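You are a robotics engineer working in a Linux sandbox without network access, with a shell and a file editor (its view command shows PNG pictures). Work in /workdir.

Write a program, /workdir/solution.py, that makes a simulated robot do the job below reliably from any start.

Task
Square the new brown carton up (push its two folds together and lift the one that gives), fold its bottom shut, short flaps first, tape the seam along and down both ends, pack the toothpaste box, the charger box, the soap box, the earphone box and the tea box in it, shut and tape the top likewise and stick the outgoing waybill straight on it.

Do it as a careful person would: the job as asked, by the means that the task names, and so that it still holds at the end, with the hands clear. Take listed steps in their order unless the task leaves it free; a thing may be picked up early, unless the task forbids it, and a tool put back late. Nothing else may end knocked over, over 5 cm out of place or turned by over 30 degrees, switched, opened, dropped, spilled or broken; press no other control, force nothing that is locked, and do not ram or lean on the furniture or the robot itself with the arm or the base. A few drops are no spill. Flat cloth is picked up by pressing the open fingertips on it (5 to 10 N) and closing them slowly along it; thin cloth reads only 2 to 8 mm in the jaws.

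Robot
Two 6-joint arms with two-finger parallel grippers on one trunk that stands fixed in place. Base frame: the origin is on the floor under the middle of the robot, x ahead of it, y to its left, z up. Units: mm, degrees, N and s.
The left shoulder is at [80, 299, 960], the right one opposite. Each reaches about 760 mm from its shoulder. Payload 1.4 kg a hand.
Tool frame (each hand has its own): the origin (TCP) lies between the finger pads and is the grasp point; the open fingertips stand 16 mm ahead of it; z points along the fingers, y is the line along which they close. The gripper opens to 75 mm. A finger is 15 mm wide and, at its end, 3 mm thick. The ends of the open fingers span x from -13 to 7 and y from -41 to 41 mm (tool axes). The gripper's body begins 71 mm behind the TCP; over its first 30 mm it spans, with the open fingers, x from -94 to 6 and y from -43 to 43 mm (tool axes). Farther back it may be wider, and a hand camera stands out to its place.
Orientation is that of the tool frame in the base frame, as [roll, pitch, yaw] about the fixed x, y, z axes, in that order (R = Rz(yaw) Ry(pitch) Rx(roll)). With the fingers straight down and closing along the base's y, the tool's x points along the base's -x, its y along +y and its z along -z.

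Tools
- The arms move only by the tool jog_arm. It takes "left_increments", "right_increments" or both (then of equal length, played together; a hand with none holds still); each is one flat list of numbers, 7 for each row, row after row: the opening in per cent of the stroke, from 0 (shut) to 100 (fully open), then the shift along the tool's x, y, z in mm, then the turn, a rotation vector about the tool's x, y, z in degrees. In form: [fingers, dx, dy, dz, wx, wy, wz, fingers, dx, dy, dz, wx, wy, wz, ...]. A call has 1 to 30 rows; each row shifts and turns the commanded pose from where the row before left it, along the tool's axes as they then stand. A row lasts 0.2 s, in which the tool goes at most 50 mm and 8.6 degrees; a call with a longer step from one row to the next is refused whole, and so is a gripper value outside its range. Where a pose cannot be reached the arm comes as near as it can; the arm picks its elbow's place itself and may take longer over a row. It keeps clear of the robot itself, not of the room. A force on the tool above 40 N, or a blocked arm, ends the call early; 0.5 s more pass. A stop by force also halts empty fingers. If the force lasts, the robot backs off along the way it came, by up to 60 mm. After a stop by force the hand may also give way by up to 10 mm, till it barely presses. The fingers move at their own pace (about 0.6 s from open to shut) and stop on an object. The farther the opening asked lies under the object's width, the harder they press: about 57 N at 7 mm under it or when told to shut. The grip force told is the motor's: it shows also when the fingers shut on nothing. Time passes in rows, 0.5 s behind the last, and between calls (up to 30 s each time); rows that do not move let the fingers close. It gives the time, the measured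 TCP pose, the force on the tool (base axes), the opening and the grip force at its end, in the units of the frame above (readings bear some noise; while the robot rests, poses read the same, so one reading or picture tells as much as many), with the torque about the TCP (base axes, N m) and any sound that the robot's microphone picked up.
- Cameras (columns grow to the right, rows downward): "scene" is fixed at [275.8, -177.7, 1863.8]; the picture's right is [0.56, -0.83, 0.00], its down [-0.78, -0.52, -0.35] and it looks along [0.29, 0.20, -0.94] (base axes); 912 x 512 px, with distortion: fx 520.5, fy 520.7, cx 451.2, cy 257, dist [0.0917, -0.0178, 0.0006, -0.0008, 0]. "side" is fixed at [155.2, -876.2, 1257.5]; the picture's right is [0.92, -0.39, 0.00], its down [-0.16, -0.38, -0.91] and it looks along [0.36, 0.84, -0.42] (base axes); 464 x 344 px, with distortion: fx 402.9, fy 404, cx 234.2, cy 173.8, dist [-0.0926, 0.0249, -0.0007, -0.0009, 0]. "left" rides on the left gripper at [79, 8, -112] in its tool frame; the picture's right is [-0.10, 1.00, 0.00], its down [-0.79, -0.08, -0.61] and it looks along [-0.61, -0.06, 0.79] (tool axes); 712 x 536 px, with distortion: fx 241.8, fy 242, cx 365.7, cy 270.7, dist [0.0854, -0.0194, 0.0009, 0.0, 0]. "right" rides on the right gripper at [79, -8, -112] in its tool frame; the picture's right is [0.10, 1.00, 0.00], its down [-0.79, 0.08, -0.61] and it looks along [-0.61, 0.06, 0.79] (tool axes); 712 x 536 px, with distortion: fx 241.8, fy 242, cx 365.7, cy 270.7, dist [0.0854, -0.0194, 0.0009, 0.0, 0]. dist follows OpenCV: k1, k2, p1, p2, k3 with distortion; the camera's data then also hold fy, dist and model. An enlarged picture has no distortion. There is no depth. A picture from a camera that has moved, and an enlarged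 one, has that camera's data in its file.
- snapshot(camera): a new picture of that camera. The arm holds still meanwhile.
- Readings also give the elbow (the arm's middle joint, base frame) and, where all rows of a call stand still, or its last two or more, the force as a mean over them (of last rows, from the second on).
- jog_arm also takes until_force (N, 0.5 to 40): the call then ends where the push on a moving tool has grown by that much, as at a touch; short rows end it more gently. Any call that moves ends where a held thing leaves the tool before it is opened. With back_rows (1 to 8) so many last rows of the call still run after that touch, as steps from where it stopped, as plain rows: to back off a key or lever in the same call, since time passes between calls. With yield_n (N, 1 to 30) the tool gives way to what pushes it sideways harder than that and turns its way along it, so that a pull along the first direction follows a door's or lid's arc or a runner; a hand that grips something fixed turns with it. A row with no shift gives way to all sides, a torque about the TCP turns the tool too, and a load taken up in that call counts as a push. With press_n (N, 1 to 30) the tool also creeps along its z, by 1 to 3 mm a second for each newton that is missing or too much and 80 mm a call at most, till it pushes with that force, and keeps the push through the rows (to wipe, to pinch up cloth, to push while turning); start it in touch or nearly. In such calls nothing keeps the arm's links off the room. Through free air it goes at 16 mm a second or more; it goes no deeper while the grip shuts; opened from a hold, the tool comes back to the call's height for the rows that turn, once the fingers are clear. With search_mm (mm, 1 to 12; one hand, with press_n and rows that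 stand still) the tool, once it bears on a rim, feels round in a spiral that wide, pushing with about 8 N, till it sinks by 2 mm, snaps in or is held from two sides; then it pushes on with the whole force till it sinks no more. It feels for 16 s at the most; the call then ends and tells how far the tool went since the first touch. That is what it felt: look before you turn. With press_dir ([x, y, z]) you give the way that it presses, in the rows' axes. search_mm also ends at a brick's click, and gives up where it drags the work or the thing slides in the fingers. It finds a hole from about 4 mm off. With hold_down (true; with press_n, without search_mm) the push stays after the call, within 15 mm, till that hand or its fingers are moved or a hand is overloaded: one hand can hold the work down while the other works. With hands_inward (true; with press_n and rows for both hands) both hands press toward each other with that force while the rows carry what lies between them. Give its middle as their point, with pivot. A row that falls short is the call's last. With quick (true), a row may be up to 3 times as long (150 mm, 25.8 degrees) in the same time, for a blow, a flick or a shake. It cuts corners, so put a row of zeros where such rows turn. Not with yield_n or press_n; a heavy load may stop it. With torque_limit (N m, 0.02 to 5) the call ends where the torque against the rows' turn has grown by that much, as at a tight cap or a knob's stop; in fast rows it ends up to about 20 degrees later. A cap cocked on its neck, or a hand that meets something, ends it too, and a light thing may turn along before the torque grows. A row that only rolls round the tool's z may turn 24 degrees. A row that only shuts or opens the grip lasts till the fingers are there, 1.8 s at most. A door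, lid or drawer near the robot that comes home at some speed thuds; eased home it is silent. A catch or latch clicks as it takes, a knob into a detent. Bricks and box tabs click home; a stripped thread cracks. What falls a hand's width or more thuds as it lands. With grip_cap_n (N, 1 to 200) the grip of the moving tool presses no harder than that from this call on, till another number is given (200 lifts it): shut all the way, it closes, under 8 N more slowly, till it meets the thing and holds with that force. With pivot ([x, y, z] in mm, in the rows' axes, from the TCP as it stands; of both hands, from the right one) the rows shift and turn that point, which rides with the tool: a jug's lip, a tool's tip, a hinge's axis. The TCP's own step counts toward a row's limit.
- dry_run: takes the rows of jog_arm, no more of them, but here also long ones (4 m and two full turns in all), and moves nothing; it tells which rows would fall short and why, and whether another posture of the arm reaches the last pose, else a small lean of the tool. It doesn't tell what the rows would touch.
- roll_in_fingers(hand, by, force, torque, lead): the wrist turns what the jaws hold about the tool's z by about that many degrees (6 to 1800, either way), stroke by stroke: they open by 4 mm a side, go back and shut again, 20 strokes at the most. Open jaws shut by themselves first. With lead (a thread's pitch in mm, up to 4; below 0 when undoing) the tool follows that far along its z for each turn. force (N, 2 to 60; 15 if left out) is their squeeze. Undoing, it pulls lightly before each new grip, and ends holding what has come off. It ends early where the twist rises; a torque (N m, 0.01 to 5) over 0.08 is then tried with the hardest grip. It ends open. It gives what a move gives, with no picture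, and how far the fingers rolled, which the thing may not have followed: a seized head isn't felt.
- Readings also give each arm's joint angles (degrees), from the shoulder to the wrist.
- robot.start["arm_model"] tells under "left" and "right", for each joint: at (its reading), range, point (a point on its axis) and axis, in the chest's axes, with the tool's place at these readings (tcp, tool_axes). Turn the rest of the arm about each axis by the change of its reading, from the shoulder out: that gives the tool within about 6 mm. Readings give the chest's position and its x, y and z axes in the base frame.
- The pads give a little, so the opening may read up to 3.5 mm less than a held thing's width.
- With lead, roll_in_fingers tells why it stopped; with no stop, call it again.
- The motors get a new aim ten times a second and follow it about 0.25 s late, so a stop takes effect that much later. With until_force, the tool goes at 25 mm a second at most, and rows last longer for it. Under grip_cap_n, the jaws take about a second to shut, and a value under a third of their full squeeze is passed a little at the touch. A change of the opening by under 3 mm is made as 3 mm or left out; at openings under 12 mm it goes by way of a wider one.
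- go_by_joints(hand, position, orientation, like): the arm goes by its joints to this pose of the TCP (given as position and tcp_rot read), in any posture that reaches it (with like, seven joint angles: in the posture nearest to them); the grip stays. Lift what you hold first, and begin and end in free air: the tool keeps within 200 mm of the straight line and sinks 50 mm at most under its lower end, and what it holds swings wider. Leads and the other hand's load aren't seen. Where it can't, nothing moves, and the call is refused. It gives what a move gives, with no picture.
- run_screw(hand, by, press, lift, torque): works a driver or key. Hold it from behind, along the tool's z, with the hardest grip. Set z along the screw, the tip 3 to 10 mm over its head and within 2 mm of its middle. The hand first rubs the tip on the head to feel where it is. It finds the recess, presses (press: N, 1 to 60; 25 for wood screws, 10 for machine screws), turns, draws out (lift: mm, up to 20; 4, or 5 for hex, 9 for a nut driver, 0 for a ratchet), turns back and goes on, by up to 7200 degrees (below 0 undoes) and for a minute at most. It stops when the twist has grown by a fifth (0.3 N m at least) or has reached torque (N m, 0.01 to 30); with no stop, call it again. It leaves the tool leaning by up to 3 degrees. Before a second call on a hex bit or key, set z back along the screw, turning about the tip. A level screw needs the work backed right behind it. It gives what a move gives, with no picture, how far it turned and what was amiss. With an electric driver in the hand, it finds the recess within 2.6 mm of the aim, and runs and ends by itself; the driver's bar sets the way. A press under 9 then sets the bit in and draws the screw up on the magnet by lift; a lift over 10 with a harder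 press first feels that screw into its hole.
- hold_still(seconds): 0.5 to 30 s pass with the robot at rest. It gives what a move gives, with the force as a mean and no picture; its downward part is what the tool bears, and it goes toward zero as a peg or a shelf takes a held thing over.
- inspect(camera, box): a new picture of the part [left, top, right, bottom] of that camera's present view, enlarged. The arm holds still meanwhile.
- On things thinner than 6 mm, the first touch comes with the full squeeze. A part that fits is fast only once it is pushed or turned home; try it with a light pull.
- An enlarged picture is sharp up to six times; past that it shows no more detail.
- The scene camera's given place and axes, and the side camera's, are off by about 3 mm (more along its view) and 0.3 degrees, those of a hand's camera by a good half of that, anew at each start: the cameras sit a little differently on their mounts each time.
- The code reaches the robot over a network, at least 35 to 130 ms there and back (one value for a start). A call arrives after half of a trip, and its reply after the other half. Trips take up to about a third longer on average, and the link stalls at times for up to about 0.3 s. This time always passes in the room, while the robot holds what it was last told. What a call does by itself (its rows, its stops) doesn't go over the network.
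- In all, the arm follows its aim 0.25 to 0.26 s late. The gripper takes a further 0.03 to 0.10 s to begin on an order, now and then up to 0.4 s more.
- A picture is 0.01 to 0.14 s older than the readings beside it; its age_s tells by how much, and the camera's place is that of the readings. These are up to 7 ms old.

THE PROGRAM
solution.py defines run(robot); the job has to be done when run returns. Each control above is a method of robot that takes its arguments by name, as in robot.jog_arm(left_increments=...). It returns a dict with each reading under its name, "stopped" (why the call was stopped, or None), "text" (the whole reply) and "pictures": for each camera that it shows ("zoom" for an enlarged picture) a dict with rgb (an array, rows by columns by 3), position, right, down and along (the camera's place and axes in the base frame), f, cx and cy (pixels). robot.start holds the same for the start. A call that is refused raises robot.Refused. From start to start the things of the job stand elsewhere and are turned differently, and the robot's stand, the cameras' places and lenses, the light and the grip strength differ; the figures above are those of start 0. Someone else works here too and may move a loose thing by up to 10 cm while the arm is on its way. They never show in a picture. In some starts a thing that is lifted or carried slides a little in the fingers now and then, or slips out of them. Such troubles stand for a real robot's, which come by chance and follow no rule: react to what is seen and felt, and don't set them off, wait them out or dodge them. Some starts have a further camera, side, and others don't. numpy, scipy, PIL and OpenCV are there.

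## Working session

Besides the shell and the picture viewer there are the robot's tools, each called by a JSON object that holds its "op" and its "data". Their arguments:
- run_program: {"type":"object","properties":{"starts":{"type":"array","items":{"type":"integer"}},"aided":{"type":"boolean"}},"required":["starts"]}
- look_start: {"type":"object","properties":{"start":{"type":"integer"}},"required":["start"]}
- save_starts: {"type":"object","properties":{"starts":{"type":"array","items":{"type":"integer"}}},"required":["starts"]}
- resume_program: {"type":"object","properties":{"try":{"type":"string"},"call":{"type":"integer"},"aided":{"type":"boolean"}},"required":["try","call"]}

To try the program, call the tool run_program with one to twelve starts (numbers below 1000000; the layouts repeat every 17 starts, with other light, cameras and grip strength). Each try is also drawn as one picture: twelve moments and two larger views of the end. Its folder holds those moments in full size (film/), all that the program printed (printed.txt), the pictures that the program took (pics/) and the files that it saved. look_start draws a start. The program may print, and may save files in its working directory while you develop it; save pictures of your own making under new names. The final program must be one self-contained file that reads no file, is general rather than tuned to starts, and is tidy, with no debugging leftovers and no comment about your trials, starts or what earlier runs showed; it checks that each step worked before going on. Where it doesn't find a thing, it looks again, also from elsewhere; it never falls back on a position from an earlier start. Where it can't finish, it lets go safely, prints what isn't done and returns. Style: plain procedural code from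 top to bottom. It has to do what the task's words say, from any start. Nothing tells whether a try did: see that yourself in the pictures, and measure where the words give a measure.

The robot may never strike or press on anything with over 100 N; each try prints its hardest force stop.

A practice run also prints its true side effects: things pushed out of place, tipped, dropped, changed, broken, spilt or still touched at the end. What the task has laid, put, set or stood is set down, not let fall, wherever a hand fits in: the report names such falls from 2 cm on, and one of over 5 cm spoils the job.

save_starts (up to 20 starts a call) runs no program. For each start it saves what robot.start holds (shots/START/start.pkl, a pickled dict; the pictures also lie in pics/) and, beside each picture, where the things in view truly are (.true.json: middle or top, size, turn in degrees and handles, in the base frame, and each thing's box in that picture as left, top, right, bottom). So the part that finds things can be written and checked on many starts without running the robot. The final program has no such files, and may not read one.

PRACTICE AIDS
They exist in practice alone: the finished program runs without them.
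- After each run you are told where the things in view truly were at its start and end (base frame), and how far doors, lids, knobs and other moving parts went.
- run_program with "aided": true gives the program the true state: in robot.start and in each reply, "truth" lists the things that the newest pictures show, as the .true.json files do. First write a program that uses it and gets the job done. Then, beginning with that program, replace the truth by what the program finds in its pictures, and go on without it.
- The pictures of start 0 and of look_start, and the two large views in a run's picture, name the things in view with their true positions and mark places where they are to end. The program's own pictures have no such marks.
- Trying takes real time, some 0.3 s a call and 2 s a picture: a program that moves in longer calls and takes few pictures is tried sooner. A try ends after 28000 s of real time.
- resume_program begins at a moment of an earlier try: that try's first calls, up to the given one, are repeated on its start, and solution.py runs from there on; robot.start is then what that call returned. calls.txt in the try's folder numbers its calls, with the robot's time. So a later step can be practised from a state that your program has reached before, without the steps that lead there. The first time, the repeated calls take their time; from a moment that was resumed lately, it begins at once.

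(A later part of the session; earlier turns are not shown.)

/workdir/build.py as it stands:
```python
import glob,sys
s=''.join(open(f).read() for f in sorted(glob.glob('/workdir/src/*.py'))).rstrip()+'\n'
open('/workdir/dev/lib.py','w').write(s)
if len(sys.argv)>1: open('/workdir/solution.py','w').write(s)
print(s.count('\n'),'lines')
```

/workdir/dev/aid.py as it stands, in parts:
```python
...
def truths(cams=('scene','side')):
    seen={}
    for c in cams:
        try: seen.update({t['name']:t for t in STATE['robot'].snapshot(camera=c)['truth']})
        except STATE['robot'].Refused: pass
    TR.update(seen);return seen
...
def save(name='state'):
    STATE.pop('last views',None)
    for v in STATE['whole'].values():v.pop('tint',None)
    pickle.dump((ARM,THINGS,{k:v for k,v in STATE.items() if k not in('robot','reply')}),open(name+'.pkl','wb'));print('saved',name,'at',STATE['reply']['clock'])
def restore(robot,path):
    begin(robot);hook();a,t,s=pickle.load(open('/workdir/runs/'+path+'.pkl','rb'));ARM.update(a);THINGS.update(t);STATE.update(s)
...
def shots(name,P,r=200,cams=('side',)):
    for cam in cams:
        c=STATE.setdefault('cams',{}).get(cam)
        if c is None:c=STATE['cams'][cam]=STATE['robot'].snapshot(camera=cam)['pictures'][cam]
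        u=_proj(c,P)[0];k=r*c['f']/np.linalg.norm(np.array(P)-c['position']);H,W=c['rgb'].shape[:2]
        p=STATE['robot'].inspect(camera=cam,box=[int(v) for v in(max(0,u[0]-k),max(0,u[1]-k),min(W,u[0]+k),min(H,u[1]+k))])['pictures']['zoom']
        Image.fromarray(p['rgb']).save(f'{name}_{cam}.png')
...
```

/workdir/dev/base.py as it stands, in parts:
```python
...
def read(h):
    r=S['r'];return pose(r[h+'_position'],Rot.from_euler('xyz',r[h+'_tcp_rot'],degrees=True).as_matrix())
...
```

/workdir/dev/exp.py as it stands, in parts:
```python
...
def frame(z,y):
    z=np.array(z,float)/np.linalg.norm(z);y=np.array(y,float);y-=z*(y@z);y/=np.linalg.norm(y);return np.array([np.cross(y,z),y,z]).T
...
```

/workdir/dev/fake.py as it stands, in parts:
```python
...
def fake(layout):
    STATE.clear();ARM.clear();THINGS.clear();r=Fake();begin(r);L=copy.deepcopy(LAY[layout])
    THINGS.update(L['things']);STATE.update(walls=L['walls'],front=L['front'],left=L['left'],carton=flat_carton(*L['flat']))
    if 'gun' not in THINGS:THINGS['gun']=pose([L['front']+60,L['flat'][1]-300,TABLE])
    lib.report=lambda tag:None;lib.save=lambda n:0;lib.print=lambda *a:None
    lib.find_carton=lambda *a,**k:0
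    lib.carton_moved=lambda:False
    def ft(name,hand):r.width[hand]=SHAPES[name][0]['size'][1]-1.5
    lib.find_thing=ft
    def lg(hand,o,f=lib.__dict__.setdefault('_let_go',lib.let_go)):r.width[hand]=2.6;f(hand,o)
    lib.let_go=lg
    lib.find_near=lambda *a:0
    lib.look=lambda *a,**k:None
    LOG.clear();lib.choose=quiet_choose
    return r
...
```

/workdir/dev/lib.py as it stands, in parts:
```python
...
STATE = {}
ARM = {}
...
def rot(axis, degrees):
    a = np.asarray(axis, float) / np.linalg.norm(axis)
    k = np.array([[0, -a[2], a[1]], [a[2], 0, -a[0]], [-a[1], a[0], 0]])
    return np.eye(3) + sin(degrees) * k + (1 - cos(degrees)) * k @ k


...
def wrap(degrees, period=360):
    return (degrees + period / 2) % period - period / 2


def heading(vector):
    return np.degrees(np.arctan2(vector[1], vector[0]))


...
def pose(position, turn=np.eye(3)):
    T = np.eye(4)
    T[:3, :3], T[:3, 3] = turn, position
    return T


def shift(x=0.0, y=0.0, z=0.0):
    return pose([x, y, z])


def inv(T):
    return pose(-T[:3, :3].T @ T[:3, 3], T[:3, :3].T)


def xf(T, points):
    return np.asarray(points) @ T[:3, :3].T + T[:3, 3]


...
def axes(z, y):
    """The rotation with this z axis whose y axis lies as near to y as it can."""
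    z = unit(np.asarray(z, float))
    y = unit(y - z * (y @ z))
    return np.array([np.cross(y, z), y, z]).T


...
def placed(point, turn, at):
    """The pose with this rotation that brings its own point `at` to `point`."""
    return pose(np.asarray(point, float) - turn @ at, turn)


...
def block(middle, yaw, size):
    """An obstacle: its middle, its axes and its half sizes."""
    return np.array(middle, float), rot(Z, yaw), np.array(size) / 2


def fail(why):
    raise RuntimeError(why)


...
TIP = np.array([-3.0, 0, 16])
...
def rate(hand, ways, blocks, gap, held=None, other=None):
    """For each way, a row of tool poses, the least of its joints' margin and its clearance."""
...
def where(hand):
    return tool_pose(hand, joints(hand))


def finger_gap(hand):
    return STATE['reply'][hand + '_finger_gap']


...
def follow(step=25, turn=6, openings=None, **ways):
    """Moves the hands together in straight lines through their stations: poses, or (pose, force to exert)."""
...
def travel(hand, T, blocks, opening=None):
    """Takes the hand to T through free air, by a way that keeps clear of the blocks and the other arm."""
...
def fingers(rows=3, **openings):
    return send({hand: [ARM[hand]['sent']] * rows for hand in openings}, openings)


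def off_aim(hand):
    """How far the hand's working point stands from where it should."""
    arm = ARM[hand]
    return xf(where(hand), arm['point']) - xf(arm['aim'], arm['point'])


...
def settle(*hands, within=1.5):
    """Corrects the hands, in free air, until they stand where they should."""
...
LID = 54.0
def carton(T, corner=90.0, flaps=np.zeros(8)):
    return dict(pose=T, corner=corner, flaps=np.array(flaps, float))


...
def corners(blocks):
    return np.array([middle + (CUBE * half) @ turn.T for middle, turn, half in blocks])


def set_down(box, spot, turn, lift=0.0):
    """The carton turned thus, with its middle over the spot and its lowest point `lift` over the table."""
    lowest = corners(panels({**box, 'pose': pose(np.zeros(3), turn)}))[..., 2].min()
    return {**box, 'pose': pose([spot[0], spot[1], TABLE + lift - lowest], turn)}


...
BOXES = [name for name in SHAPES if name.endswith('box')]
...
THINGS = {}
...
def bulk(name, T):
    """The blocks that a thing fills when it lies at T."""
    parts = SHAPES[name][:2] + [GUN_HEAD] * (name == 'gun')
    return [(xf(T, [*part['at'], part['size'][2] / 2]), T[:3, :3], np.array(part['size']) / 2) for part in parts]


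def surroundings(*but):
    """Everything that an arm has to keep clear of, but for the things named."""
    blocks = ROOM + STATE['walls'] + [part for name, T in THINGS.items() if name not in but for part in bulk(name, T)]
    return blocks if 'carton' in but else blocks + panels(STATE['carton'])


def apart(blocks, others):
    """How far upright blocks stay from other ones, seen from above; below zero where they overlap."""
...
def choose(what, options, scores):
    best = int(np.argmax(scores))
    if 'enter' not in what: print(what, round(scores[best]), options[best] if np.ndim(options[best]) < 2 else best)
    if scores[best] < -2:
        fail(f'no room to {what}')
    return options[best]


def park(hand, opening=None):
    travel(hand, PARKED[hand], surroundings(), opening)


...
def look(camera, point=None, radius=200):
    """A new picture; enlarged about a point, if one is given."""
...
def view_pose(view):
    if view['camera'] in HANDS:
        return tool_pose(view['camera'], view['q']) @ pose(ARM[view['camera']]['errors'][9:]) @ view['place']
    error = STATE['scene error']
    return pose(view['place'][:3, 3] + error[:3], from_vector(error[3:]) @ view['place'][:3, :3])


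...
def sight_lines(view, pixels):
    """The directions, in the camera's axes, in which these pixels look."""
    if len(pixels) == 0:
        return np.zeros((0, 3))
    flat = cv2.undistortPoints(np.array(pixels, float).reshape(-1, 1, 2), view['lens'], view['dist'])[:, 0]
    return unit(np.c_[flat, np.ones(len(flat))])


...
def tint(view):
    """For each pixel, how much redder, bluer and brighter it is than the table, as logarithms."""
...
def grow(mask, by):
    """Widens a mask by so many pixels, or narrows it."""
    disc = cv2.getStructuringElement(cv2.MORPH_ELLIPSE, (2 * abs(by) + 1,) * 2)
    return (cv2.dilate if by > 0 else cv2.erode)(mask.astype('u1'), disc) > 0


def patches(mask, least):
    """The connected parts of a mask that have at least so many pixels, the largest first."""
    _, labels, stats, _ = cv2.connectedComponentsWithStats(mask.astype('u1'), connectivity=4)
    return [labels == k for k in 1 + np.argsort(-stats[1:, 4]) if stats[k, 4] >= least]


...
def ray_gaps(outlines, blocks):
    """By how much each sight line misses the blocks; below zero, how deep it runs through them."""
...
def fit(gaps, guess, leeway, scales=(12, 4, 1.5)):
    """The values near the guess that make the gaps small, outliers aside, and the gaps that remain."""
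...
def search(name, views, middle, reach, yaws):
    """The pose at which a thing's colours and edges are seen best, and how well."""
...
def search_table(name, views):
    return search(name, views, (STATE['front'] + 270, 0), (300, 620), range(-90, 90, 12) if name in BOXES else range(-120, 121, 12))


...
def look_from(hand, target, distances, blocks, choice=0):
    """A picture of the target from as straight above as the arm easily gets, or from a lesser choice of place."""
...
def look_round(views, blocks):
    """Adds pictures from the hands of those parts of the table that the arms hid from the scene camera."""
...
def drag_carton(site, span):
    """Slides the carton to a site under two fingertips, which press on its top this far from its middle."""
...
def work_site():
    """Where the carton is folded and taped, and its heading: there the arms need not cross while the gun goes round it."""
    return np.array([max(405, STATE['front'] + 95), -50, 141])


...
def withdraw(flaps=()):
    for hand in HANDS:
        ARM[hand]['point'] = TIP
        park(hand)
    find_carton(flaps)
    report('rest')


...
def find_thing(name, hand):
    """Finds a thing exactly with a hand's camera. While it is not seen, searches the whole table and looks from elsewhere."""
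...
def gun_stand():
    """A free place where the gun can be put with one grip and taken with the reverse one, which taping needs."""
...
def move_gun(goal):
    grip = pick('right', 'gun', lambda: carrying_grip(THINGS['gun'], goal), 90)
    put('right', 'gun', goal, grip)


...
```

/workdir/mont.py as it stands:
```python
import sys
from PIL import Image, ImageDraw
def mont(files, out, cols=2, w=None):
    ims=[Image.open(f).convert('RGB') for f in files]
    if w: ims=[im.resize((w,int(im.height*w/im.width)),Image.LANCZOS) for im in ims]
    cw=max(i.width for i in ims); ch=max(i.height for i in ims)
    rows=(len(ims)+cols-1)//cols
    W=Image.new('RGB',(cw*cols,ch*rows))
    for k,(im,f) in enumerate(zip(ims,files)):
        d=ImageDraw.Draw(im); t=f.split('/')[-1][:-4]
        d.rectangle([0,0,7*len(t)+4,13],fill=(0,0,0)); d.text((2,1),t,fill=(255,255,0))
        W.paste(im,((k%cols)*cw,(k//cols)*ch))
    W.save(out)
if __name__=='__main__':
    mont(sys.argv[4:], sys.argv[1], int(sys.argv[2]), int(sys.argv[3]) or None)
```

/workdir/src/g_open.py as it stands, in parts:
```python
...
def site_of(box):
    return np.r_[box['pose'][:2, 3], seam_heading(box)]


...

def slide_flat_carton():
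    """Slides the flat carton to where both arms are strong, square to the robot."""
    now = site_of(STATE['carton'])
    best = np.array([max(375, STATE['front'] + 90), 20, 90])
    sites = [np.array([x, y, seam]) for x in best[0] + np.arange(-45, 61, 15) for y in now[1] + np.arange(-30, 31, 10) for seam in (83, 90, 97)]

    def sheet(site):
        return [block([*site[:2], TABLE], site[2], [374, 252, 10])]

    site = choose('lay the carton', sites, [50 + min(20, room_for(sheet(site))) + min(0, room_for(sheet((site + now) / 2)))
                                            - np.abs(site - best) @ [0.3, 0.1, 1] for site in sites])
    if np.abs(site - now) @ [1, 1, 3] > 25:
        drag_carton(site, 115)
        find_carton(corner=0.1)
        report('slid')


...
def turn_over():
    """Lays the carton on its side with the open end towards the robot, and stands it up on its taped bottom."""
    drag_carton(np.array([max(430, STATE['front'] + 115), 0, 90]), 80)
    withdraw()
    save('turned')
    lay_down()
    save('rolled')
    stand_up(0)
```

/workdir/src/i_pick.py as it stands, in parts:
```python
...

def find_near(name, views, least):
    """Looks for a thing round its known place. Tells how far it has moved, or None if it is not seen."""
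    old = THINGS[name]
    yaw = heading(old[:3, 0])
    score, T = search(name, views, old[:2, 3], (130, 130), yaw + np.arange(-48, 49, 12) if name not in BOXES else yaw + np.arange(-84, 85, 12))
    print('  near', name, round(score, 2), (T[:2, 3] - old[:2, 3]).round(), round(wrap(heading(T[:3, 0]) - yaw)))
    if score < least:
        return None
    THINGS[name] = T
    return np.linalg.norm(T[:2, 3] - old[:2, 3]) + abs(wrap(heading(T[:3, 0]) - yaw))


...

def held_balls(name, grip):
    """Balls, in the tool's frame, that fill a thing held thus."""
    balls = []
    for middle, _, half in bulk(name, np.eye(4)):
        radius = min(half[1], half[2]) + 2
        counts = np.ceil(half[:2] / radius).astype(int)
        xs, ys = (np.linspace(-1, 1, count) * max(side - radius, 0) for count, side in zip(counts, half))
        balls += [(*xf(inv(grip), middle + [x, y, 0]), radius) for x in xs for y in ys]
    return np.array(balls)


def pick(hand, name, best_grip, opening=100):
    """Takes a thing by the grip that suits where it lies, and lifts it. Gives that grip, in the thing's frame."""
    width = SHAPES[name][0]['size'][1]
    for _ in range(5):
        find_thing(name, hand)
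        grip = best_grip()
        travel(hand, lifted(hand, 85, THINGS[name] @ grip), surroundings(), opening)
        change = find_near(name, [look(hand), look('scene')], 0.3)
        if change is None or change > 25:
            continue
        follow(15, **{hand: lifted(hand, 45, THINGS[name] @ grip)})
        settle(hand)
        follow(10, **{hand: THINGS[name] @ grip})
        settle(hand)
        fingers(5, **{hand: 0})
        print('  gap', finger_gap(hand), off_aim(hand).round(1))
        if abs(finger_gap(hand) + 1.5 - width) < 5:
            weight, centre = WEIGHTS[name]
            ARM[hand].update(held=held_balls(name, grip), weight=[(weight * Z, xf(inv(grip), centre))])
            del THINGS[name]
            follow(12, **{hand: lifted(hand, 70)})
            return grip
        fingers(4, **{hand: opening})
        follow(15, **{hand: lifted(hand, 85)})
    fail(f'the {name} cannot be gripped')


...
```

{"op": "resume_program", "data": {"try": "099_start0", "call": 1096, "aided": true}}

```text
start 0: the program ran to its end; ended at 1438 s after 52 calls; force stops 0; side effects: send waybill is still touched; picture: runs/100_start0/film.png
truly, at the start (base frame, mm): new brown carton middle [505.0, 99.0, 752.0], turned -68.0 degrees; toothpaste box middle [484.0, 305.0, 767.0], turned -7.0 degrees; new brown carton inside top [463.0, 82.0, 828.0], turned -68.0 degrees; charger box middle [617.0, 342.0, 767.0], turned -9.0 degrees; soap box middle [493.0, 398.0, 765.0], turned 154.0 degrees; earphone box middle [725.0, 379.0, 764.0], turned 6.0 degrees; tea box middle [676.0, 196.0, 770.0], turned 105.0 degrees; outgoing waybill middle [545.0, -448.0, 825.0], turned -69.0 degrees; new brown carton front bottom flap middle [422.0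, 66.0, 752.0], turned to 0.0 degrees (shut 90.0, open 0.0); new brown carton left bottom flap middle [413.0, 100.0, 758.0], turned to 0.0 degrees (shut 90.0, open 0.0); new brown carton back bottom flap middle [478.0, -74.0, 761.0], turned to 0.0 degrees (shut 90.0, open 0.0); new brown carton left wall middle [492.0, 131.0, 758.0], turned to 2.0 degrees (shut 90.0, open 0.0); new brown carton right bottom flap middle [495.0, -105.0, 754.0], turned to -0.0 degrees (shut 90.0, open 0.0); door lever middle [189.0, 572.0, 1021.0], turned to -0.0 degrees (shut 0.0, open 40.0); new brown carton left top flap middle [571.0, 163.0, 758.0], turned to 0.0 degrees (shut 90.0, open 0.0); new brown carton back wall middle [560.0, -41.0, 761.0], turned to 178.0 degrees (shut 90.0, open 0.0)
truly, at the end (base frame, mm): new brown carton middle [472.0, 31.0, 802.0], turned -38.0 degrees; soap box middle [464.0, -100.0, 772.0], turned 142.0 degrees; earphone box middle [424.0, -72.0, 802.0], turned 143.0 degrees; outgoing waybill middle [510.0, -458.0, 903.0], turned -71.0 degrees; label feeder middle [579.0, -435.0, 787.0], turned -69.0 degrees; blue tape gun middle [405.0, -310.0, 779.0], turned -69.0 degrees; folded orange t-shirt middle [548.0, -633.0, 781.0], turned -89.0 degrees; folded orange t-shirt middle [541.0, -628.0, 760.0], turned -91.0 degrees; door lever middle [189.0, 572.0, 1021.0], turned to -0.0 degrees (shut 0.0, open 40.0); new brown carton left wall middle [339.0, 36.0, 802.0], turned to 87.5 degrees (shut 90.0, open 0.0); new brown carton left top flap middle [371.0, 14.0, 849.0], turned to 90.3 degrees (shut 90.0, open 0.0); new brown carton right wall middle [517.0, -100.0, 802.0], turned to 87.5 degrees (shut 90.0, open 0.0); door middle [-100.0, 572.0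, 999.0], turned to 0.0 degrees (shut 0.0, open 100.0); new brown carton right top flap middle [486.0, -78.0, 849.0], turned to 90.0 degrees (shut 90.0, open 0.0); new brown carton back wall middle [384.0, -95.0, 802.0], turned to 92.5 degrees (shut 90.0, open 0.0); new brown carton back top flap middle [407.0, -65.0, 853.0], turned to 90.2 degrees (shut 90.0, open 0.0)
truly, parts that move: new brown carton front bottom flap turns from 90 (shut) to 0 (open) degrees: 0 at the start, 0 to 0 on the way, 0 at the end; new brown carton left bottom flap turns from 90 (shut) to 0 (open) degrees: 0 at the start, 0 to 0 on the way, 0 at the end; new brown carton back bottom flap turns from 90 (shut) to 0 (open) degrees: 0 at the start, 0 to 0 on the way, 0 at the end; new brown carton left wall turns from 90 (shut) to 0 (open) degrees: 2 at the start, 2 to 87.5 on the way, 87.5 at the end; new brown carton right bottom flap turns from 90 (shut) to 0 (open) degrees: -0 at the start, -0 to -0 on the way, -0 at the end; door lever turns from 0 (shut) to 40 (open) degrees: -0 at the start, -0 to -0 on the way, -0 at the end; new brown carton left top flap turns from 90 (shut) to 0 (open) degrees: 0 at the start, 0 to 90.3 on the way, 90.3 at the end; new brown carton back wall turns from 90 (shut) to 0 (open) degrees: 178 at the start, 92.5 to 178 on the way, 92.5 at the end
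  near feeder 0.58 [-3. -6.] 0
feede [-12 -10  -1] gun [-17 -13  -1]
a ([545.0, -448.0, 825.0], [60.0, 94.0, 0.0], -69.0, 0, [824.0, 826.0]) gap 30.4 [-1.4  0.9 -2.2]
b ([545.0, -448.0, 825.0], [60.0, 94.0, 0.0], -69.0, 0, [824.0, 826.0]) gap 30.4 [-0.1  1.4  0.3]
c ([547.0, -448.0, 831.0], [60.0, 94.0, 0.0], -70.0, 0, [825.0, 838.0]) gap 0.3 [1.7 1.1 8.5]
saved pinched at 1427.9
d ([539.0, -442.0, 837.0], [60.0, 94.0, 0.0], -70.0, 13, [825.0, 849.0]) gap 0.3 [-2.2  6.1 -0.6]
e ([529.0, -449.0, 852.0], [60.0, 94.0, 0.0], -70.0, 34, [827.0, 877.0]) gap 0.3 [-1.9  3.3 -1.5]
f ([510.0, -458.0, 903.0], [60.0, 94.0, 0.0], -71.0, 33, [878.0, 928.0]) gap 0.3 [-1.5  2.2 -1.3]
saved lifted at 1437.3
```

```bash
cd /workdir && R=runs/100_start0; python3 mont.py view/m.png 4 400 $R/b_side.png $R/c_side.png $R/e_side.png $R/f_side.png $R/b_scene.png $R/c_scene.png $R/e_scene.png $R/f_scene.png $R/b_hand.png $R/c_hand.png $R/e_hand.png $R/f_hand.png
```

```text
(no output)
```

View /workdir/view/m.png

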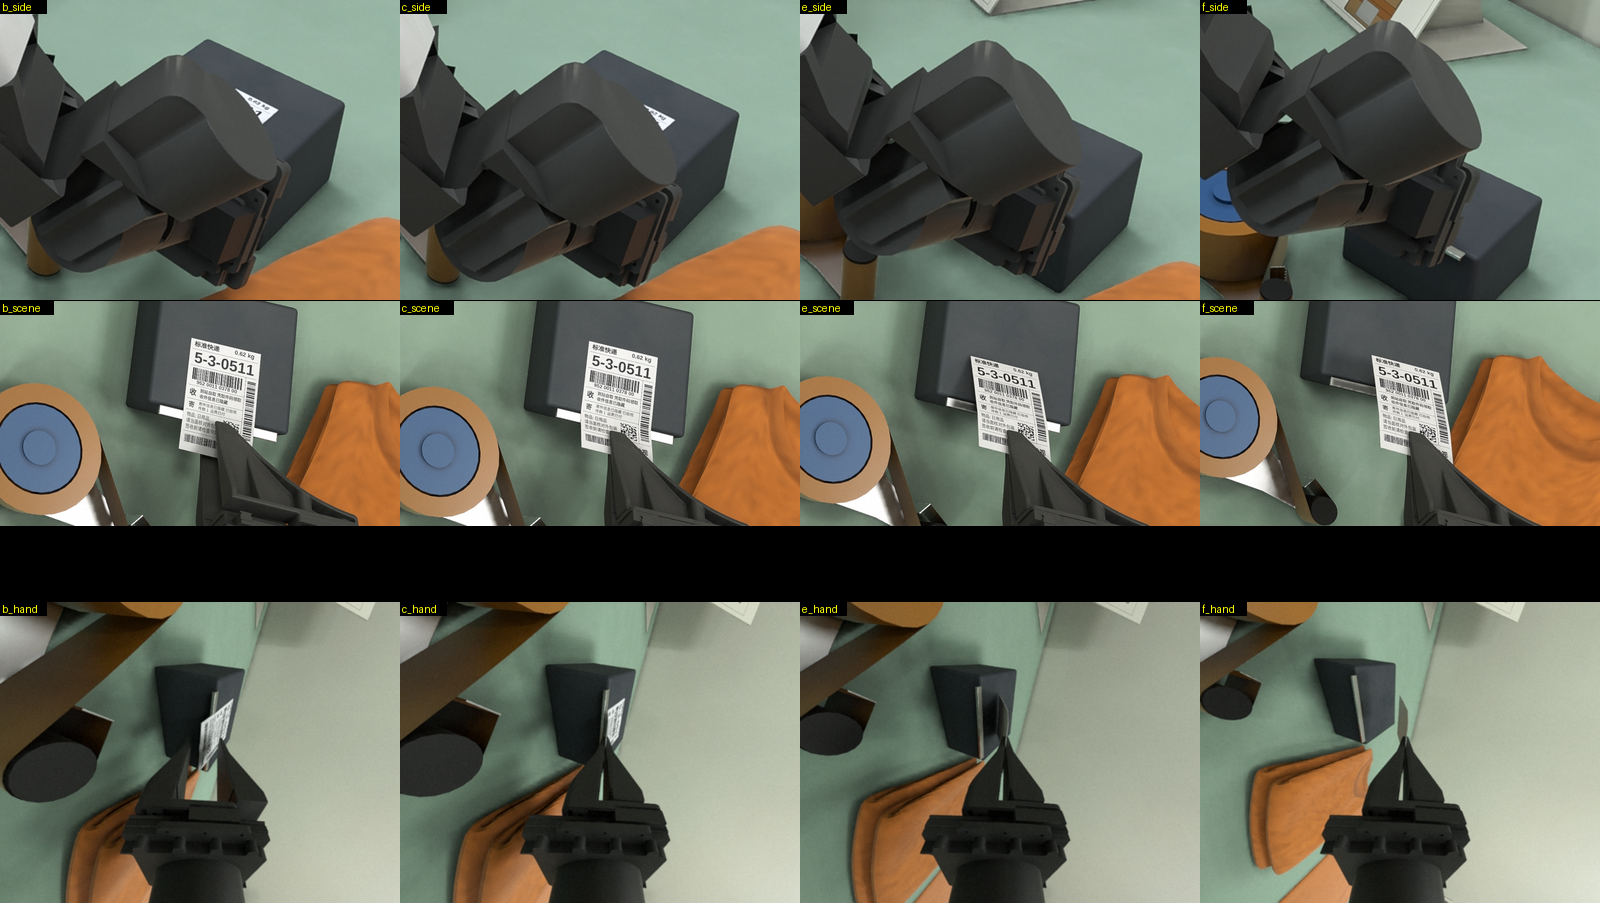

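```bash
cd /workdir && cat > t22.py <<'E'
import sys; sys.path.insert(0,'/workdir/dev')
from fake import *
def G(az,flip):return placed([-32,0,0],rot(Z,az)@axes(X,flip*Z),TIP)
def tilted(T,dip,up):return T@placed([-32,0,up],rot(Y,dip),[-32,0,0])
for L in range(17):
    r=fake(L);site=work_site()
    STATE['carton']=set_down(carton(np.eye(4),90,[90]*8),site[:2],rot(Z,site[2]))
    for n in BOXES:THINGS.pop(n)
    home=THINGS['gun'];THINGS['gun']=gun_stand()
    F=THINGS['feeder']@shift(-36,0,75)
    out=[]
    for az in (-60,-30,0,15,30,45,60,75):
        best=None
        for dip in range(0,61,5):
            for flip in (1,-1):
                T=tilted(F,dip,4)@G(az,flip)
                s=rate('right',[[T,pose(-30*F[:3,0])@T,shift(z=50)@T]],surroundings('feeder'),30)[0]
                if s>5 and best is None:best=(dip,flip)
        out.append('  -- ' if best is None else '%3d%s '%(best[0],'+' if best[1]>0 else '-'))
    box=[block([*site[:2],TABLE],site[2],[230,160,10])]
    print(L,F[:2,3].round(),round(heading(F[:3,0])),*out,'home gap',round(apart(bulk('gun',home),box)),home[:2,3].round(),round(heading(home[:3,0])))
r=fake(0)
for site in ([405,-50,141],[430,-30,141],[430,40,90],[430,60,110],[450,40,60]):
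  STATE['carton']=set_down(carton(np.eye(4),90,[90]*8),site[:2],rot(Z,site[2]));THINGS.clear()
  for side in (-1,1):
    Lc=STATE['carton']['pose']@shift(0,40*side,LID)
    print(site,side,*[[max((round(rate('right',[[tilted(Lc,dip,up)@G(az,flip) for up in (8,60)]],surroundings(),6)[0]),dip) for dip in (20,25,30,35)) for az in (-30,0,30,60)] for flip in (1,-1)])
E
python3 t22.py
```

```text
0 [ 545. -448.] 21   --   20+    5+    0+   15+    --    --    --  home gap 11 [ 372. -277.] 0
1 [ 537. -392.] -5   --   20+   20+   15+   20+   20+   20+    --  home gap 27 [ 430. -233.] -2
2 [ 380. -389.] 3  20-   55-   40+   25+   25+   20+    --    --  home gap -35 [ 368. -218.] 0
3 [ 311. -490.] -4  60-   60+   30+   25+   20+   35+    --    --  home gap 33 [ 359. -318.] 11
4 [ 386. -434.] 12  45-   55+   20+   20+   15+    --    --    --  home gap 13 [ 284. -279.] 0
5 [ 340. -455.] 0  45-   60+   40+   25+   25+   25+    --    --  home gap 61 [ 232. -317.] 0
6 [ 353. -494.] 7   --   45+   30+   20+   20+    --    --    --  home gap 74 [ 385. -337.] -3
7 [ 471. -422.] -13  45-   20-   25+   20+   15+    5+   15+    --  home gap 7 [ 240. -254.] 0
8 [ 274. -367.] 5   --    --   60+    --    --    --    --    --  home gap 4 [ 232. -244.] 0
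9 [ 217. -445.] 4   --    --    --   25+   25+   55+    --    --  home gap 28 [ 212. -259.] 0
10 [ 457. -440.] -1   --   30-   20+   15+    5+   10+    --    --  home gap -5 [ 324. -261.] 0
11 [ 359. -446.] 26   --   35+   30+   15+   40+    --    --    --  home gap 32 [ 280. -298.] 0
12 [ 390. -505.] 0   --   45+   15+   20+   10+    --    --    --  home gap 108 [ 280. -374.] 0
13 [ 379. -427.] 12  50-   55+   25+   25+   20+    --    --    --  home gap -13 [ 324. -253.] 0
14 [ 390. -405.] 0  15-   50-   35+   20+   20+   20+    --    --  home gap -7 [ 276. -259.] 0
15 [ 456. -478.] 5  35+   25+   15+   15+   10+    --    --    --  home gap 53 [ 280. -319.] 0
16 [ 490. -405.] 0   --   25+   20+   15+    5+   10+    --    --  home gap -6 [ 364. -260.] 0
[405, -50, 141] -1 [(18, 35), (-54, 35), (-77, 35), (-93, 35)] [(-38, 20), (-61, 35), (-82, 35), (-99, 35)]
[405, -50, 141] 1 [(20, 35), (-61, 35), (-79, 35), (-94, 35)] [(-10, 20), (-38, 35), (-85, 35), (-100, 35)]
[430, -30, 141] -1 [(-18, 35), (-52, 35), (-76, 35), (-93, 35)] [(-46, 20), (-59, 35), (-82, 35), (-99, 35)]
[430, -30, 141] 1 [(18, 35), (-58, 35), (-78, 35), (-94, 35)] [(-18, 20), (-55, 35), (-84, 35), (-99, 35)]
[430, 40, 90] -1 [(18, 35), (30, 35), (-34, 35), (-83, 35)] [(-2, 35), (-22, 20), (-54, 20), (-91, 35)]
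[430, 40, 90] 1 [(21, 35), (30, 35), (-19, 30), (-81, 35)] [(10, 25), (-12, 20), (-57, 20), (-90, 35)]
[430, 60, 110] -1 [(18, 35), (-21, 35), (-55, 35), (-89, 35)] [(-4, 20), (-83, 35), (-63, 35), (-95, 35)]
[430, 60, 110] 1 [(21, 35), (30, 35), (-55, 35), (-88, 35)] [(-2, 20), (-81, 35), (-64, 35), (-96, 35)]
[450, 40, 60] -1 [(18, 35), (30, 35), (21, 35), (-57, 35)] [(-4, 35), (19, 30), (-11, 20), (-66, 35)]
[450, 40, 60] 1 [(21, 35), (30, 35), (-4, 35), (-41, 35)] [(21, 35), (28, 35), (6, 25), (-52, 20)]
```

```bash
cd /workdir && cat > src/l_label.py <<'E'


# ---------------------------------------------------------------- the waybill
# Its frame lies in its middle: x points from the end that overhangs the feeder to the other one.

PINCH = np.array([-33.0, 0, 0])
FREE_LENGTH = 80.0


def label_site():
    return np.array([max(410, STATE['front'] + 125), 40, 60])


def label_place():
    """On the far long flap, beside the seam, as the card shows."""
    return STATE['carton']['pose'] @ shift(0, -38, LID)


def label_grip(skew, flip):
    return placed(PINCH, rot(Z, skew) @ axes(X, flip * Z), TIP)


def raised(T, dip, up, ahead=0, roll=0):
    """The label with its pinched end raised and shifted from T, and its free end dipping."""
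    return T @ placed(PINCH + [ahead, 0, up], rot(X, roll) @ rot(Y, dip), PINCH)


def see_label(view, T, leeway):
    """Shifts and turns the label's pose until it fits the white patch that is seen there; None if none does."""
    def sheet(values):
        return pose(T[:3, 3] + values[:3], rot(Z, values[3]) @ T[:3, :3])

    STATE.setdefault('label views', []).append((view, T, view_pose(view)))
    red, blue, light = tint(view)
    scale = view['lens'][0, 0] / np.linalg.norm(view_pose(view)[:3, 3] - T[:3, 3])
    white = (np.hypot(red - 0.14, blue - 0.08) < 0.11) & (light > -0.3)
    size = int(4 * scale) + 1
    for patch in patches(grow(grow(grow(white, size), -2 * size), size), 700 * scale ** 2)[:3]:
        hull = cv2.fillConvexPoly(np.zeros(white.shape, 'u1'), cv2.convexHull(cv2.findNonZero(patch.astype('u1'))), 1) > 0
        border = np.argwhere(patch & ~grow(hull, -2))[:, ::-1]
        seen = [(view, sight_lines(view, np.random.default_rng(0).permutation(border)[:200]))]
        values, gaps = fit(lambda p: ray_gaps(seen, [(sheet(p)[:3, 3], sheet(p)[:3, :3], np.array([47, 30, 0]))]), np.zeros(4), leeway, (15, 5, 1.5))
        print('  label', values.round(1), round(np.mean(np.abs(gaps) < 2), 2))
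        if np.mean(np.abs(gaps) < 2) > 0.6:
            return sheet(values)
    return None


def take_label():
    """Pinches the overhanging end and peels the label off the feeder. Gives the grip, in the label's frame."""
    find_thing('feeder', 'right')
    T = THINGS['feeder'] @ shift(-36, 0, 75)
    options = [(skew, flip, dip, roll) for skew in range(-15, 46, 15) for flip in (1, -1) for dip in range(STATE.get('least dip', 15), 61, 5) for roll in range(-20, 21, 10)]
    stations = ((35, -35), (5, -35), (5, 0), (50, -10))
    taking = rate('right', [[raised(T, dip, *at, roll) @ label_grip(skew, flip) for at in stations] for skew, flip, dip, roll in options],
                  surroundings('feeder'), 35)
    laying = rate('right', [[raised(label_place(), 35, up) @ label_grip(*o[:2]) for up in (8, 70)] for o in options], surroundings(), 10)
    skew, flip, dip, roll = choose('pinch the label', options, np.minimum(np.minimum(taking, laying), 12) + [
        12 - abs(skew) / 10 - dip / 8 - abs(roll) / 4 for skew, _, dip, roll in options])
    grip = label_grip(skew, flip)
    travel('right', raised(T, dip, 35, -35, roll) @ grip, surroundings(), 45)
    settle('right')
    T = see_label(look('right', T[:3, 3], 90), T, [15, 15, 10, 5])
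    follow(10, right=raised(T, dip, 5, -30, roll) @ grip)
    settle('right')
    follow(6, right=raised(T, dip, 5, 0, roll) @ grip)
    settle('right')
    lab('b')
    fingers(5, right=0)
    lab('c')
    follow(6, right=[raised(T, dip, *at, roll) @ grip for at in ((25, -2), (55, 5), (100, 0))])
    ARM['right']['held'] = np.array([(*xf(inv(grip), [x, y, 0]), 16) for x in (-15, 10, 35) for y in (-15, 15)])
    lab('f')
    return grip
E
python3 build.py && cat >> dev/aid.py <<'E'
def lab(tag,cams=('scene',),hand='right'):
    t=truths(('scene','side','right')).get('outgoing waybill')
    print(tag,t and (t['centre'],t['yaw'],t.get('tilt'),t['foot_top_z']),'gap',finger_gap('right'),off_aim('right').round(1),*STATE['heard']);STATE['heard'].clear()
    shots(tag,t['centre'] if t else xf(where('right'),[0,0,40]),100,cams)
    if hand:shots2(tag,hand,t['centre'] if t else xf(where('right'),[0,0,40]))
def shots2(tag,hand,P):
    v=look(hand,np.array(P,float),90);Image.fromarray(v['rgb']).save(tag+'_hand.png')
lib.lab=lab
E
cat > solution.py <<'E'
import sys; sys.path.insert(0,'/workdir/dev')
from aid import *
def run(robot):
    restore(robot,'099_start0/taped')
    drag_carton(label_site(),80)
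    withdraw()
    move_gun(STATE['home'])
    save('home')
    STATE['least dip']=55
    try:
        grip=take_label()
        STATE['grip']=grip
        save('lifted')
        P=label_place()
        travel('right',raised(P,35,75,18)@grip,surroundings());settle('right')
        T=see_label(look('scene',P[:3,3],130),raised(P,43,75,18),[15,15,5,8])
        lab('g',('scene','side'))
        save('over')
    finally:
        pickle.dump(STATE.pop('label views'),open('views.pkl','wb'))
E
```

```text
1919 lines
```

{"op": "resume_program", "data": {"try": "099_start0", "call": 1096, "aided": true}}

```text
start 0: the program crashed; ended at 1562 s after 118 calls; force stops 0; side effects: none; picture: runs/101_start0/film.png
truly, at the start (base frame, mm): new brown carton middle [505.0, 99.0, 752.0], turned -68.0 degrees; toothpaste box middle [484.0, 305.0, 767.0], turned -7.0 degrees; new brown carton inside top [463.0, 82.0, 828.0], turned -68.0 degrees; charger box middle [617.0, 342.0, 767.0], turned -9.0 degrees; soap box middle [493.0, 398.0, 765.0], turned 154.0 degrees; earphone box middle [725.0, 379.0, 764.0], turned 6.0 degrees; tea box middle [676.0, 196.0, 770.0], turned 105.0 degrees; outgoing waybill middle [545.0, -448.0, 825.0], turned -69.0 degrees; new brown carton front bottom flap middle [422.0, 66.0, 752.0], turned to 0.0 degrees (shut 90.0, open 0.0); new brown carton left bottom flap middle [413.0, 100.0, 758.0], turned to 0.0 degrees (shut 90.0, open 0.0); new brown carton back bottom flap middle [478.0, -74.0, 761.0], turned to 0.0 degrees (shut 90.0, open 0.0); new brown carton left wall middle [492.0, 131.0, 758.0], turned to 2.0 degrees (shut 90.0, open 0.0); new brown carton right bottom flap middle [495.0, -105.0, 754.0],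 turned to -0.0 degrees (shut 90.0, open 0.0); door lever middle [189.0, 572.0, 1021.0], turned to -0.0 degrees (shut 0.0, open 40.0); new brown carton left top flap middle [571.0, 163.0, 758.0], turned to 0.0 degrees (shut 90.0, open 0.0); new brown carton back wall middle [560.0, -41.0, 761.0], turned to 178.0 degrees (shut 90.0, open 0.0)
truly, at the end (base frame, mm): new brown carton middle [517.0, 24.0, 802.0], turned -104.0 degrees; outgoing waybill middle [545.0, -448.0, 825.0], turned -69.0 degrees; blue tape gun middle [405.0, -310.0, 779.0], turned -69.0 degrees; new brown carton right wall middle [414.0, -69.0, 802.0], turned to 87.4 degrees (shut 90.0, open 0.0); new brown carton right top flap middle [422.0, -32.0, 849.0], turned to 90.0 degrees (shut 90.0, open 0.0); label feeder middle [579.0, -435.0, 787.0], turned -69.0 degrees; new brown carton back top flap middle [403.0, 46.0, 853.0], turned to 90.3 degrees (shut 90.0, open 0.0); new brown carton front top flap middle [480.0, 33.0, 853.0], turned to 90.3 degrees (shut 90.0, open 0.0); new brown carton back wall middle [366.0, 55.0, 802.0], turned to 92.6 degrees (shut 90.0, open 0.0); new brown carton left wall middle [468.0, 148.0, 802.0], turned to 87.4 degrees (shut 90.0, open 0.0); new brown carton left top flap middle [461.0, 111.0, 849.0], turned to 90.3 degrees (shut 90.0, open 0.0); folded orange t-shirt middle [541.0, -628.0, 760.0], turned -91.0 degrees; folded orange t-shirt middle [548.0, -633.0, 781.0], turned -89.0 degrees; door lever middle [189.0, 572.0, 1021.0], turned to -0.0 degrees (shut 0.0, open 40.0)
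truly, parts that move: new brown carton front bottom flap turns from 90 (shut) to 0 (open) degrees: 0 at the start, 0 to 0 on the way, 0 at the end; new brown carton left bottom flap turns from 90 (shut) to 0 (open) degrees: 0 at the start, 0 to 0 on the way, 0 at the end; new brown carton back bottom flap turns from 90 (shut) to 0 (open) degrees: 0 at the start, 0 to 0 on the way, 0 at the end; new brown carton left wall turns from 90 (shut) to 0 (open) degrees: 2 at the start, 2 to 87.5 on the way, 87.4 at the end; new brown carton right bottom flap turns from 90 (shut) to 0 (open) degrees: -0 at the start, -0 to -0 on the way, -0 at the end; door lever turns from 0 (shut) to 40 (open) degrees: -0 at the start, -0 to -0 on the way, -0 at the end; new brown carton left top flap turns from 90 (shut) to 0 (open) degrees: 0 at the start, 0 to 90.3 on the way, 90.3 at the end; new brown carton back wall turns from 90 (shut) to 0 (open) degrees: 178 at the start, 92.5 to 178 on the way, 92.6 at the end
press on the carton 29 43
press on the carton 29 43
dragged th 92.5 [428 -21 801] az 134 xz 0 Z [  0   0 100] fl [90 90 90 90] [-9 -7  2] [4 3 3] give 58 76
dragged th 92.5 [431  -4 801] az 118 xz 0 Z [  0   0 100] fl [90 90 90 90] [-6 -2  1] [2 2 4] give 53 74
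dragged th 92.6 [434  11 801] az 103 xz 0 Z [  0   0 100] fl [90 90 90 90] [-6  0  2] [3 0 4] give 50 72
dragged th 92.6 [438  26 801] az 89 xz -0 Z [  0   0 100] fl [90 90 90 90] [-3  2  1] [ 3 -2  4] give 49 70
dragged th 92.6 [441  40 801] az 76 xz 0 Z [  0   0 100] fl [90 90 90 90] [-4  4  1] [ 5 -5  5] give 47 68
  found [433.  34.] 75.3 91.7 [90. 90. 90. 90. 90. 90. 90. 90.] 0.95
rest th 92.6 [441  40 801] az 76 xz 0 Z [  0   0 100] fl [90 90 90 90] [-6 -1 -2] [2 4 5] give 3 7
  near gun 0.44 [ 3. -1.] 0
  near gun 0.6 [-6. -5.] 1
take the gun 12 40
  near gun 0.2 [15. 10.] -4
  near gun 0.46 [2. 3.] -1
  near gun 0.51 [-5. -5.] 2
take the gun 12 40
  near gun 0.21 [13. 10.] -5
  near gun 0.48 [1. 4.] -1
  near gun 0.51 [-5. -5.] 2
take the gun 12 40
  near gun 0.2 [12.  9.] -4
  near gun 0.47 [1. 4.] -1
  near gun 0.51 [-5. -5.] 2
take the gun 12 40
  near gun 0.21 [15. 10.] -6
  near gun 0.47 [1. 3.] -1
  near gun 0.5 [-4. -4.] 2
take the gun 12 40
  near gun 0.21 [15. 10.] -6
Traceback (most recent call last):
  File "solution.py", line 7, in run
    move_gun(STATE['home'])
    ~~~~~~~~^^^^^^^^^^^^^^^
  File "/workdir/dev/lib.py", line 1639, in move_gun
    grip = pick('right', 'gun', lambda: carrying_grip(THINGS['gun'], goal), 90)
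  File "/workdir/dev/lib.py", line 1578, in pick
    fail(f'the {name} cannot be gripped')
    ~~~~^^^^^^^^^^^^^^^^^^^^^^^^^^^^^^^^^
  File "/workdir/dev/lib.py", line 104, in fail
    raise RuntimeError(why)
RuntimeError: the gun cannot be gripped
```

```bash
cd /workdir && ls runs/101_start0/pics | tail -8; python3 mont.py view/m.png 2 600 $(ls runs/101_start0/pics/*_right.png | tail -2)
```

```text
1286_right.json
1286_right.png
1289_right.json
1289_right.png
1292_right.json
1292_right.png
1293_scene.json
1293_scene.png
```

View /workdir/view/m.png

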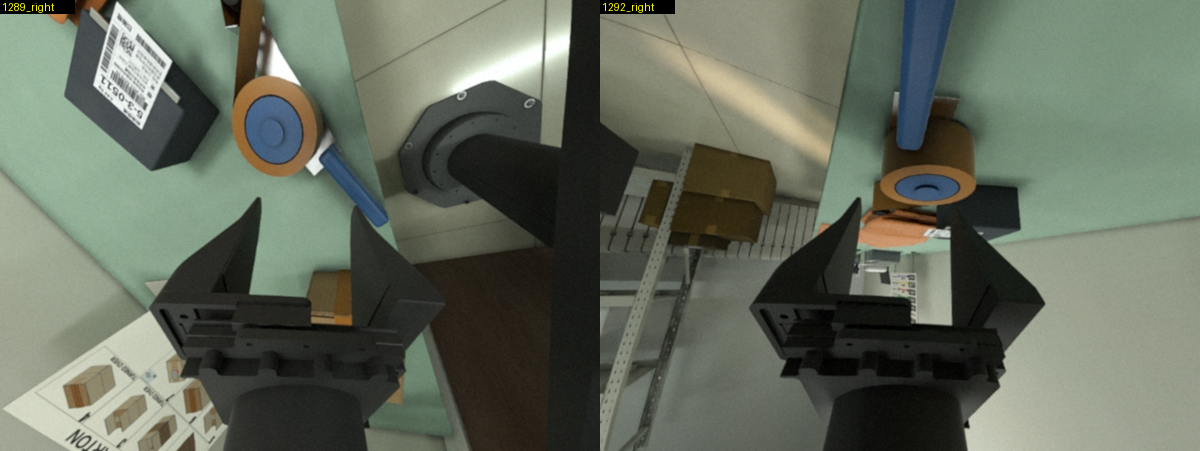

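```bash
cd /workdir && python3 - <<'E'
import re
p='src/i_pick.py';s=open(p).read()
a=s.index('def find_near');b=s.index('def held_balls')
s=s[:a]+'''def search_near(name, views):
    """Looks for a thing round its known place. Tells how well it is seen, where, and how far that is from the known place."""
    old = THINGS[name]
    yaw = heading(old[:3, 0])
    score, T = search(name, views, old[:2, 3], (130, 130), yaw + np.arange(-48, 49, 12) if name not in BOXES else yaw + np.arange(-84, 85, 12))
    print('  near', name, round(score, 2), (T[:2, 3] - old[:2, 3]).round(), round(wrap(heading(T[:3, 0]) - yaw)))
    return score, T, np.linalg.norm(T[:2, 3] - old[:2, 3]) + abs(wrap(heading(T[:3, 0]) - yaw))


def find_thing(name, hand):
    """Finds a thing exactly with a hand's camera. While it is not seen, searches the whole table and looks from elsewhere."""
    for choice in range(4):
        middle = corners(bulk(name, THINGS[name])).mean((0, 1))
        views = look_from(hand, middle, (260, 300, 340), surroundings(), choice)
        score, T, _ = search_near(name, views) if views else (0, None, 0)
        if score > 0.44 - 0.04 * choice:
            THINGS[name] = T
            return
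        park(hand)
        views.append(look('scene'))
        look_round(views, surroundings())
        THINGS[name] = search_table(name, views)[1]
    fail(f'the {name} is not to be seen')


'''+s[b:]
s=s.replace('''    for _ in range(5):
        find_thing(name, hand)''','''    for attempt in range(5):
        find_thing(name, hand)''')
s=s.replace('''        change = find_near(name, [look(hand), look('scene')], 0.3)
        if change is None or change > 25:
            continue
''','''        score, T, change = search_near(name, [look(hand), look('scene')])
        if change > 32 and (score > 0.3 or attempt % 2 == 0):
            continue
        if score > 0.3:
            THINGS[name] = T
''')
open(p,'w').write(s)
p='src/g_open.py';s=open(p).read()
s=s.replace('''def slide_flat_carton():''','''def move_carton(site, span, within=40):
    """Drags the carton until it stands at the site. It turns less than the fingertips do."""
    for _ in range(4):
        off = site - site_of(STATE['carton'])
        if np.abs(off) @ [1, 1, 3] < within:
            return
        drag_carton(site + off * [0, 0, 0.2], span)
        withdraw()
    fail('the carton does not slide')


def slide_flat_carton():''')
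s=s.replace('''    drag_carton(np.array([max(430, STATE['front'] + 115), 0, 90]), 80)
    withdraw()
''','''    move_carton(np.array([max(430, STATE['front'] + 115), 0, 90]), 80)
''')
open(p,'w').write(s)
p='dev/fake.py';s=open(p).read()
s=s.replace("lib.find_near=lambda *a:0","lib.search_near=lambda n,v:(1,THINGS[n],0)")
open(p,'w').write(s)
E
python3 build.py; sed -i 's/    drag_carton(label_site(),80)/    move_carton(label_site(),80)/; /^    withdraw()/d' solution.py
```

```text
1930 lines
```

{"op": "resume_program", "data": {"try": "099_start0", "call": 1096}}

```text
start 0: the program crashed; ended at 1422 s after 8 calls; force stops 0; side effects: send carton back top is still touched; send carton front top is still touched; picture: runs/102_start0/film.png
truly, at the start (base frame, mm): new brown carton middle [505.0, 99.0, 752.0], turned -68.0 degrees; toothpaste box middle [484.0, 305.0, 767.0], turned -7.0 degrees; new brown carton inside top [463.0, 82.0, 828.0], turned -68.0 degrees; charger box middle [617.0, 342.0, 767.0], turned -9.0 degrees; soap box middle [493.0, 398.0, 765.0], turned 154.0 degrees; earphone box middle [725.0, 379.0, 764.0], turned 6.0 degrees; tea box middle [676.0, 196.0, 770.0], turned 105.0 degrees; outgoing waybill middle [545.0, -448.0, 825.0], turned -69.0 degrees; new brown carton front bottom flap middle [422.0, 66.0, 752.0], turned to 0.0 degrees (shut 90.0, open 0.0); new brown carton left bottom flap middle [413.0, 100.0, 758.0], turned to 0.0 degrees (shut 90.0, open 0.0); new brown carton back bottom flap middle [478.0, -74.0, 761.0], turned to 0.0 degrees (shut 90.0, open 0.0); new brown carton left wall middle [492.0, 131.0, 758.0], turned to 2.0 degrees (shut 90.0, open 0.0); new brown carton right bottom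 flap middle [495.0, -105.0, 754.0], turned to -0.0 degrees (shut 90.0, open 0.0); door lever middle [189.0, 572.0, 1021.0], turned to -0.0 degrees (shut 0.0, open 40.0); new brown carton left top flap middle [571.0, 163.0, 758.0], turned to 0.0 degrees (shut 90.0, open 0.0); new brown carton back wall middle [560.0, -41.0, 761.0], turned to 178.0 degrees (shut 90.0, open 0.0)
truly, at the end (base frame, mm): new brown carton middle [483.0, 32.0, 802.0], turned -47.0 degrees; outgoing waybill middle [545.0, -448.0, 825.0], turned -69.0 degrees; new brown carton right top flap middle [479.0, -77.0, 849.0], turned to 90.0 degrees (shut 90.0, open 0.0); new brown carton left top flap middle [380.0, 32.0, 849.0], turned to 90.3 degrees (shut 90.0, open 0.0); new brown carton left wall middle [353.0, 59.0, 802.0], turned to 87.5 degrees (shut 90.0, open 0.0); new brown carton right wall middle [506.0, -104.0, 802.0], turned to 87.5 degrees (shut 90.0, open 0.0); new brown carton back top flap middle [403.0, -51.0, 853.0], turned to 90.2 degrees (shut 90.0, open 0.0); new brown carton front top flap middle [455.0, 6.0, 853.0], turned to 90.3 degrees (shut 90.0, open 0.0); new brown carton back wall middle [375.0, -77.0, 802.0], turned to 92.5 degrees (shut 90.0, open 0.0); blue tape gun middle [405.0, -310.0, 779.0], turned -69.0 degrees; label feeder middle [579.0, -435.0, 787.0], turned -69.0 degrees; leaflet middle [880.0, 67.0, 883.0], turned -96.0 degrees
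truly, parts that move: new brown carton front bottom flap turns from 90 (shut) to 0 (open) degrees: 0 at the start, 0 to 0 on the way, 0 at the end; new brown carton left bottom flap turns from 90 (shut) to 0 (open) degrees: 0 at the start, 0 to 0 on the way, 0 at the end; new brown carton back bottom flap turns from 90 (shut) to 0 (open) degrees: 0 at the start, 0 to 0 on the way, 0 at the end; new brown carton left wall turns from 90 (shut) to 0 (open) degrees: 2 at the start, 2 to 87.5 on the way, 87.5 at the end; new brown carton right bottom flap turns from 90 (shut) to 0 (open) degrees: -0 at the start, -0 to -0 on the way, -0 at the end; door lever turns from 0 (shut) to 40 (open) degrees: -0 at the start, -0 to -0 on the way, -0 at the end; new brown carton left top flap turns from 90 (shut) to 0 (open) degrees: 0 at the start, 0 to 90.3 on the way, 90.3 at the end; new brown carton back wall turns from 90 (shut) to 0 (open) degrees: 178 at the start, 92.5 to 178 on the way, 92.5 at the end
press on the carton 29 43
press on the carton 29 43
Traceback (most recent call last):
  File "solution.py", line 5, in run
    move_carton(label_site(),80)
    ~~~~~~~~~~~^^^^^^^^^^^^^^^^^
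  File "/workdir/dev/lib.py", line 1117, in move_carton
    drag_carton(site + off * [0, 0, 0.2], span)
    ~~~~~~~~~~~^^^^^^^^^^^^^^^^^^^^^^^^^^^^^^^^
  File "/workdir/dev/lib.py", line 1104, in drag_carton
    report('dragged')
    ~~~~~~^^^^^^^^^^^
  File "/workdir/dev/aid.py", line 28, in report
    b=true_carton();T=b['pose']
  File "/workdir/dev/aid.py", line 15, in true_carton
    t=truths();n='new brown carton';get=lambda s:t.get((n+' '+s).strip())
  File "/workdir/dev/aid.py", line 10, in truths
    try: seen.update({t['name']:t for t in STATE['robot'].snapshot(camera=c)['truth']})
                                           ~~~~~~~~~~~~~~~~~~~~~~~~~~~~~~~~~^^^^^^^^^
KeyError: 'truth'
```

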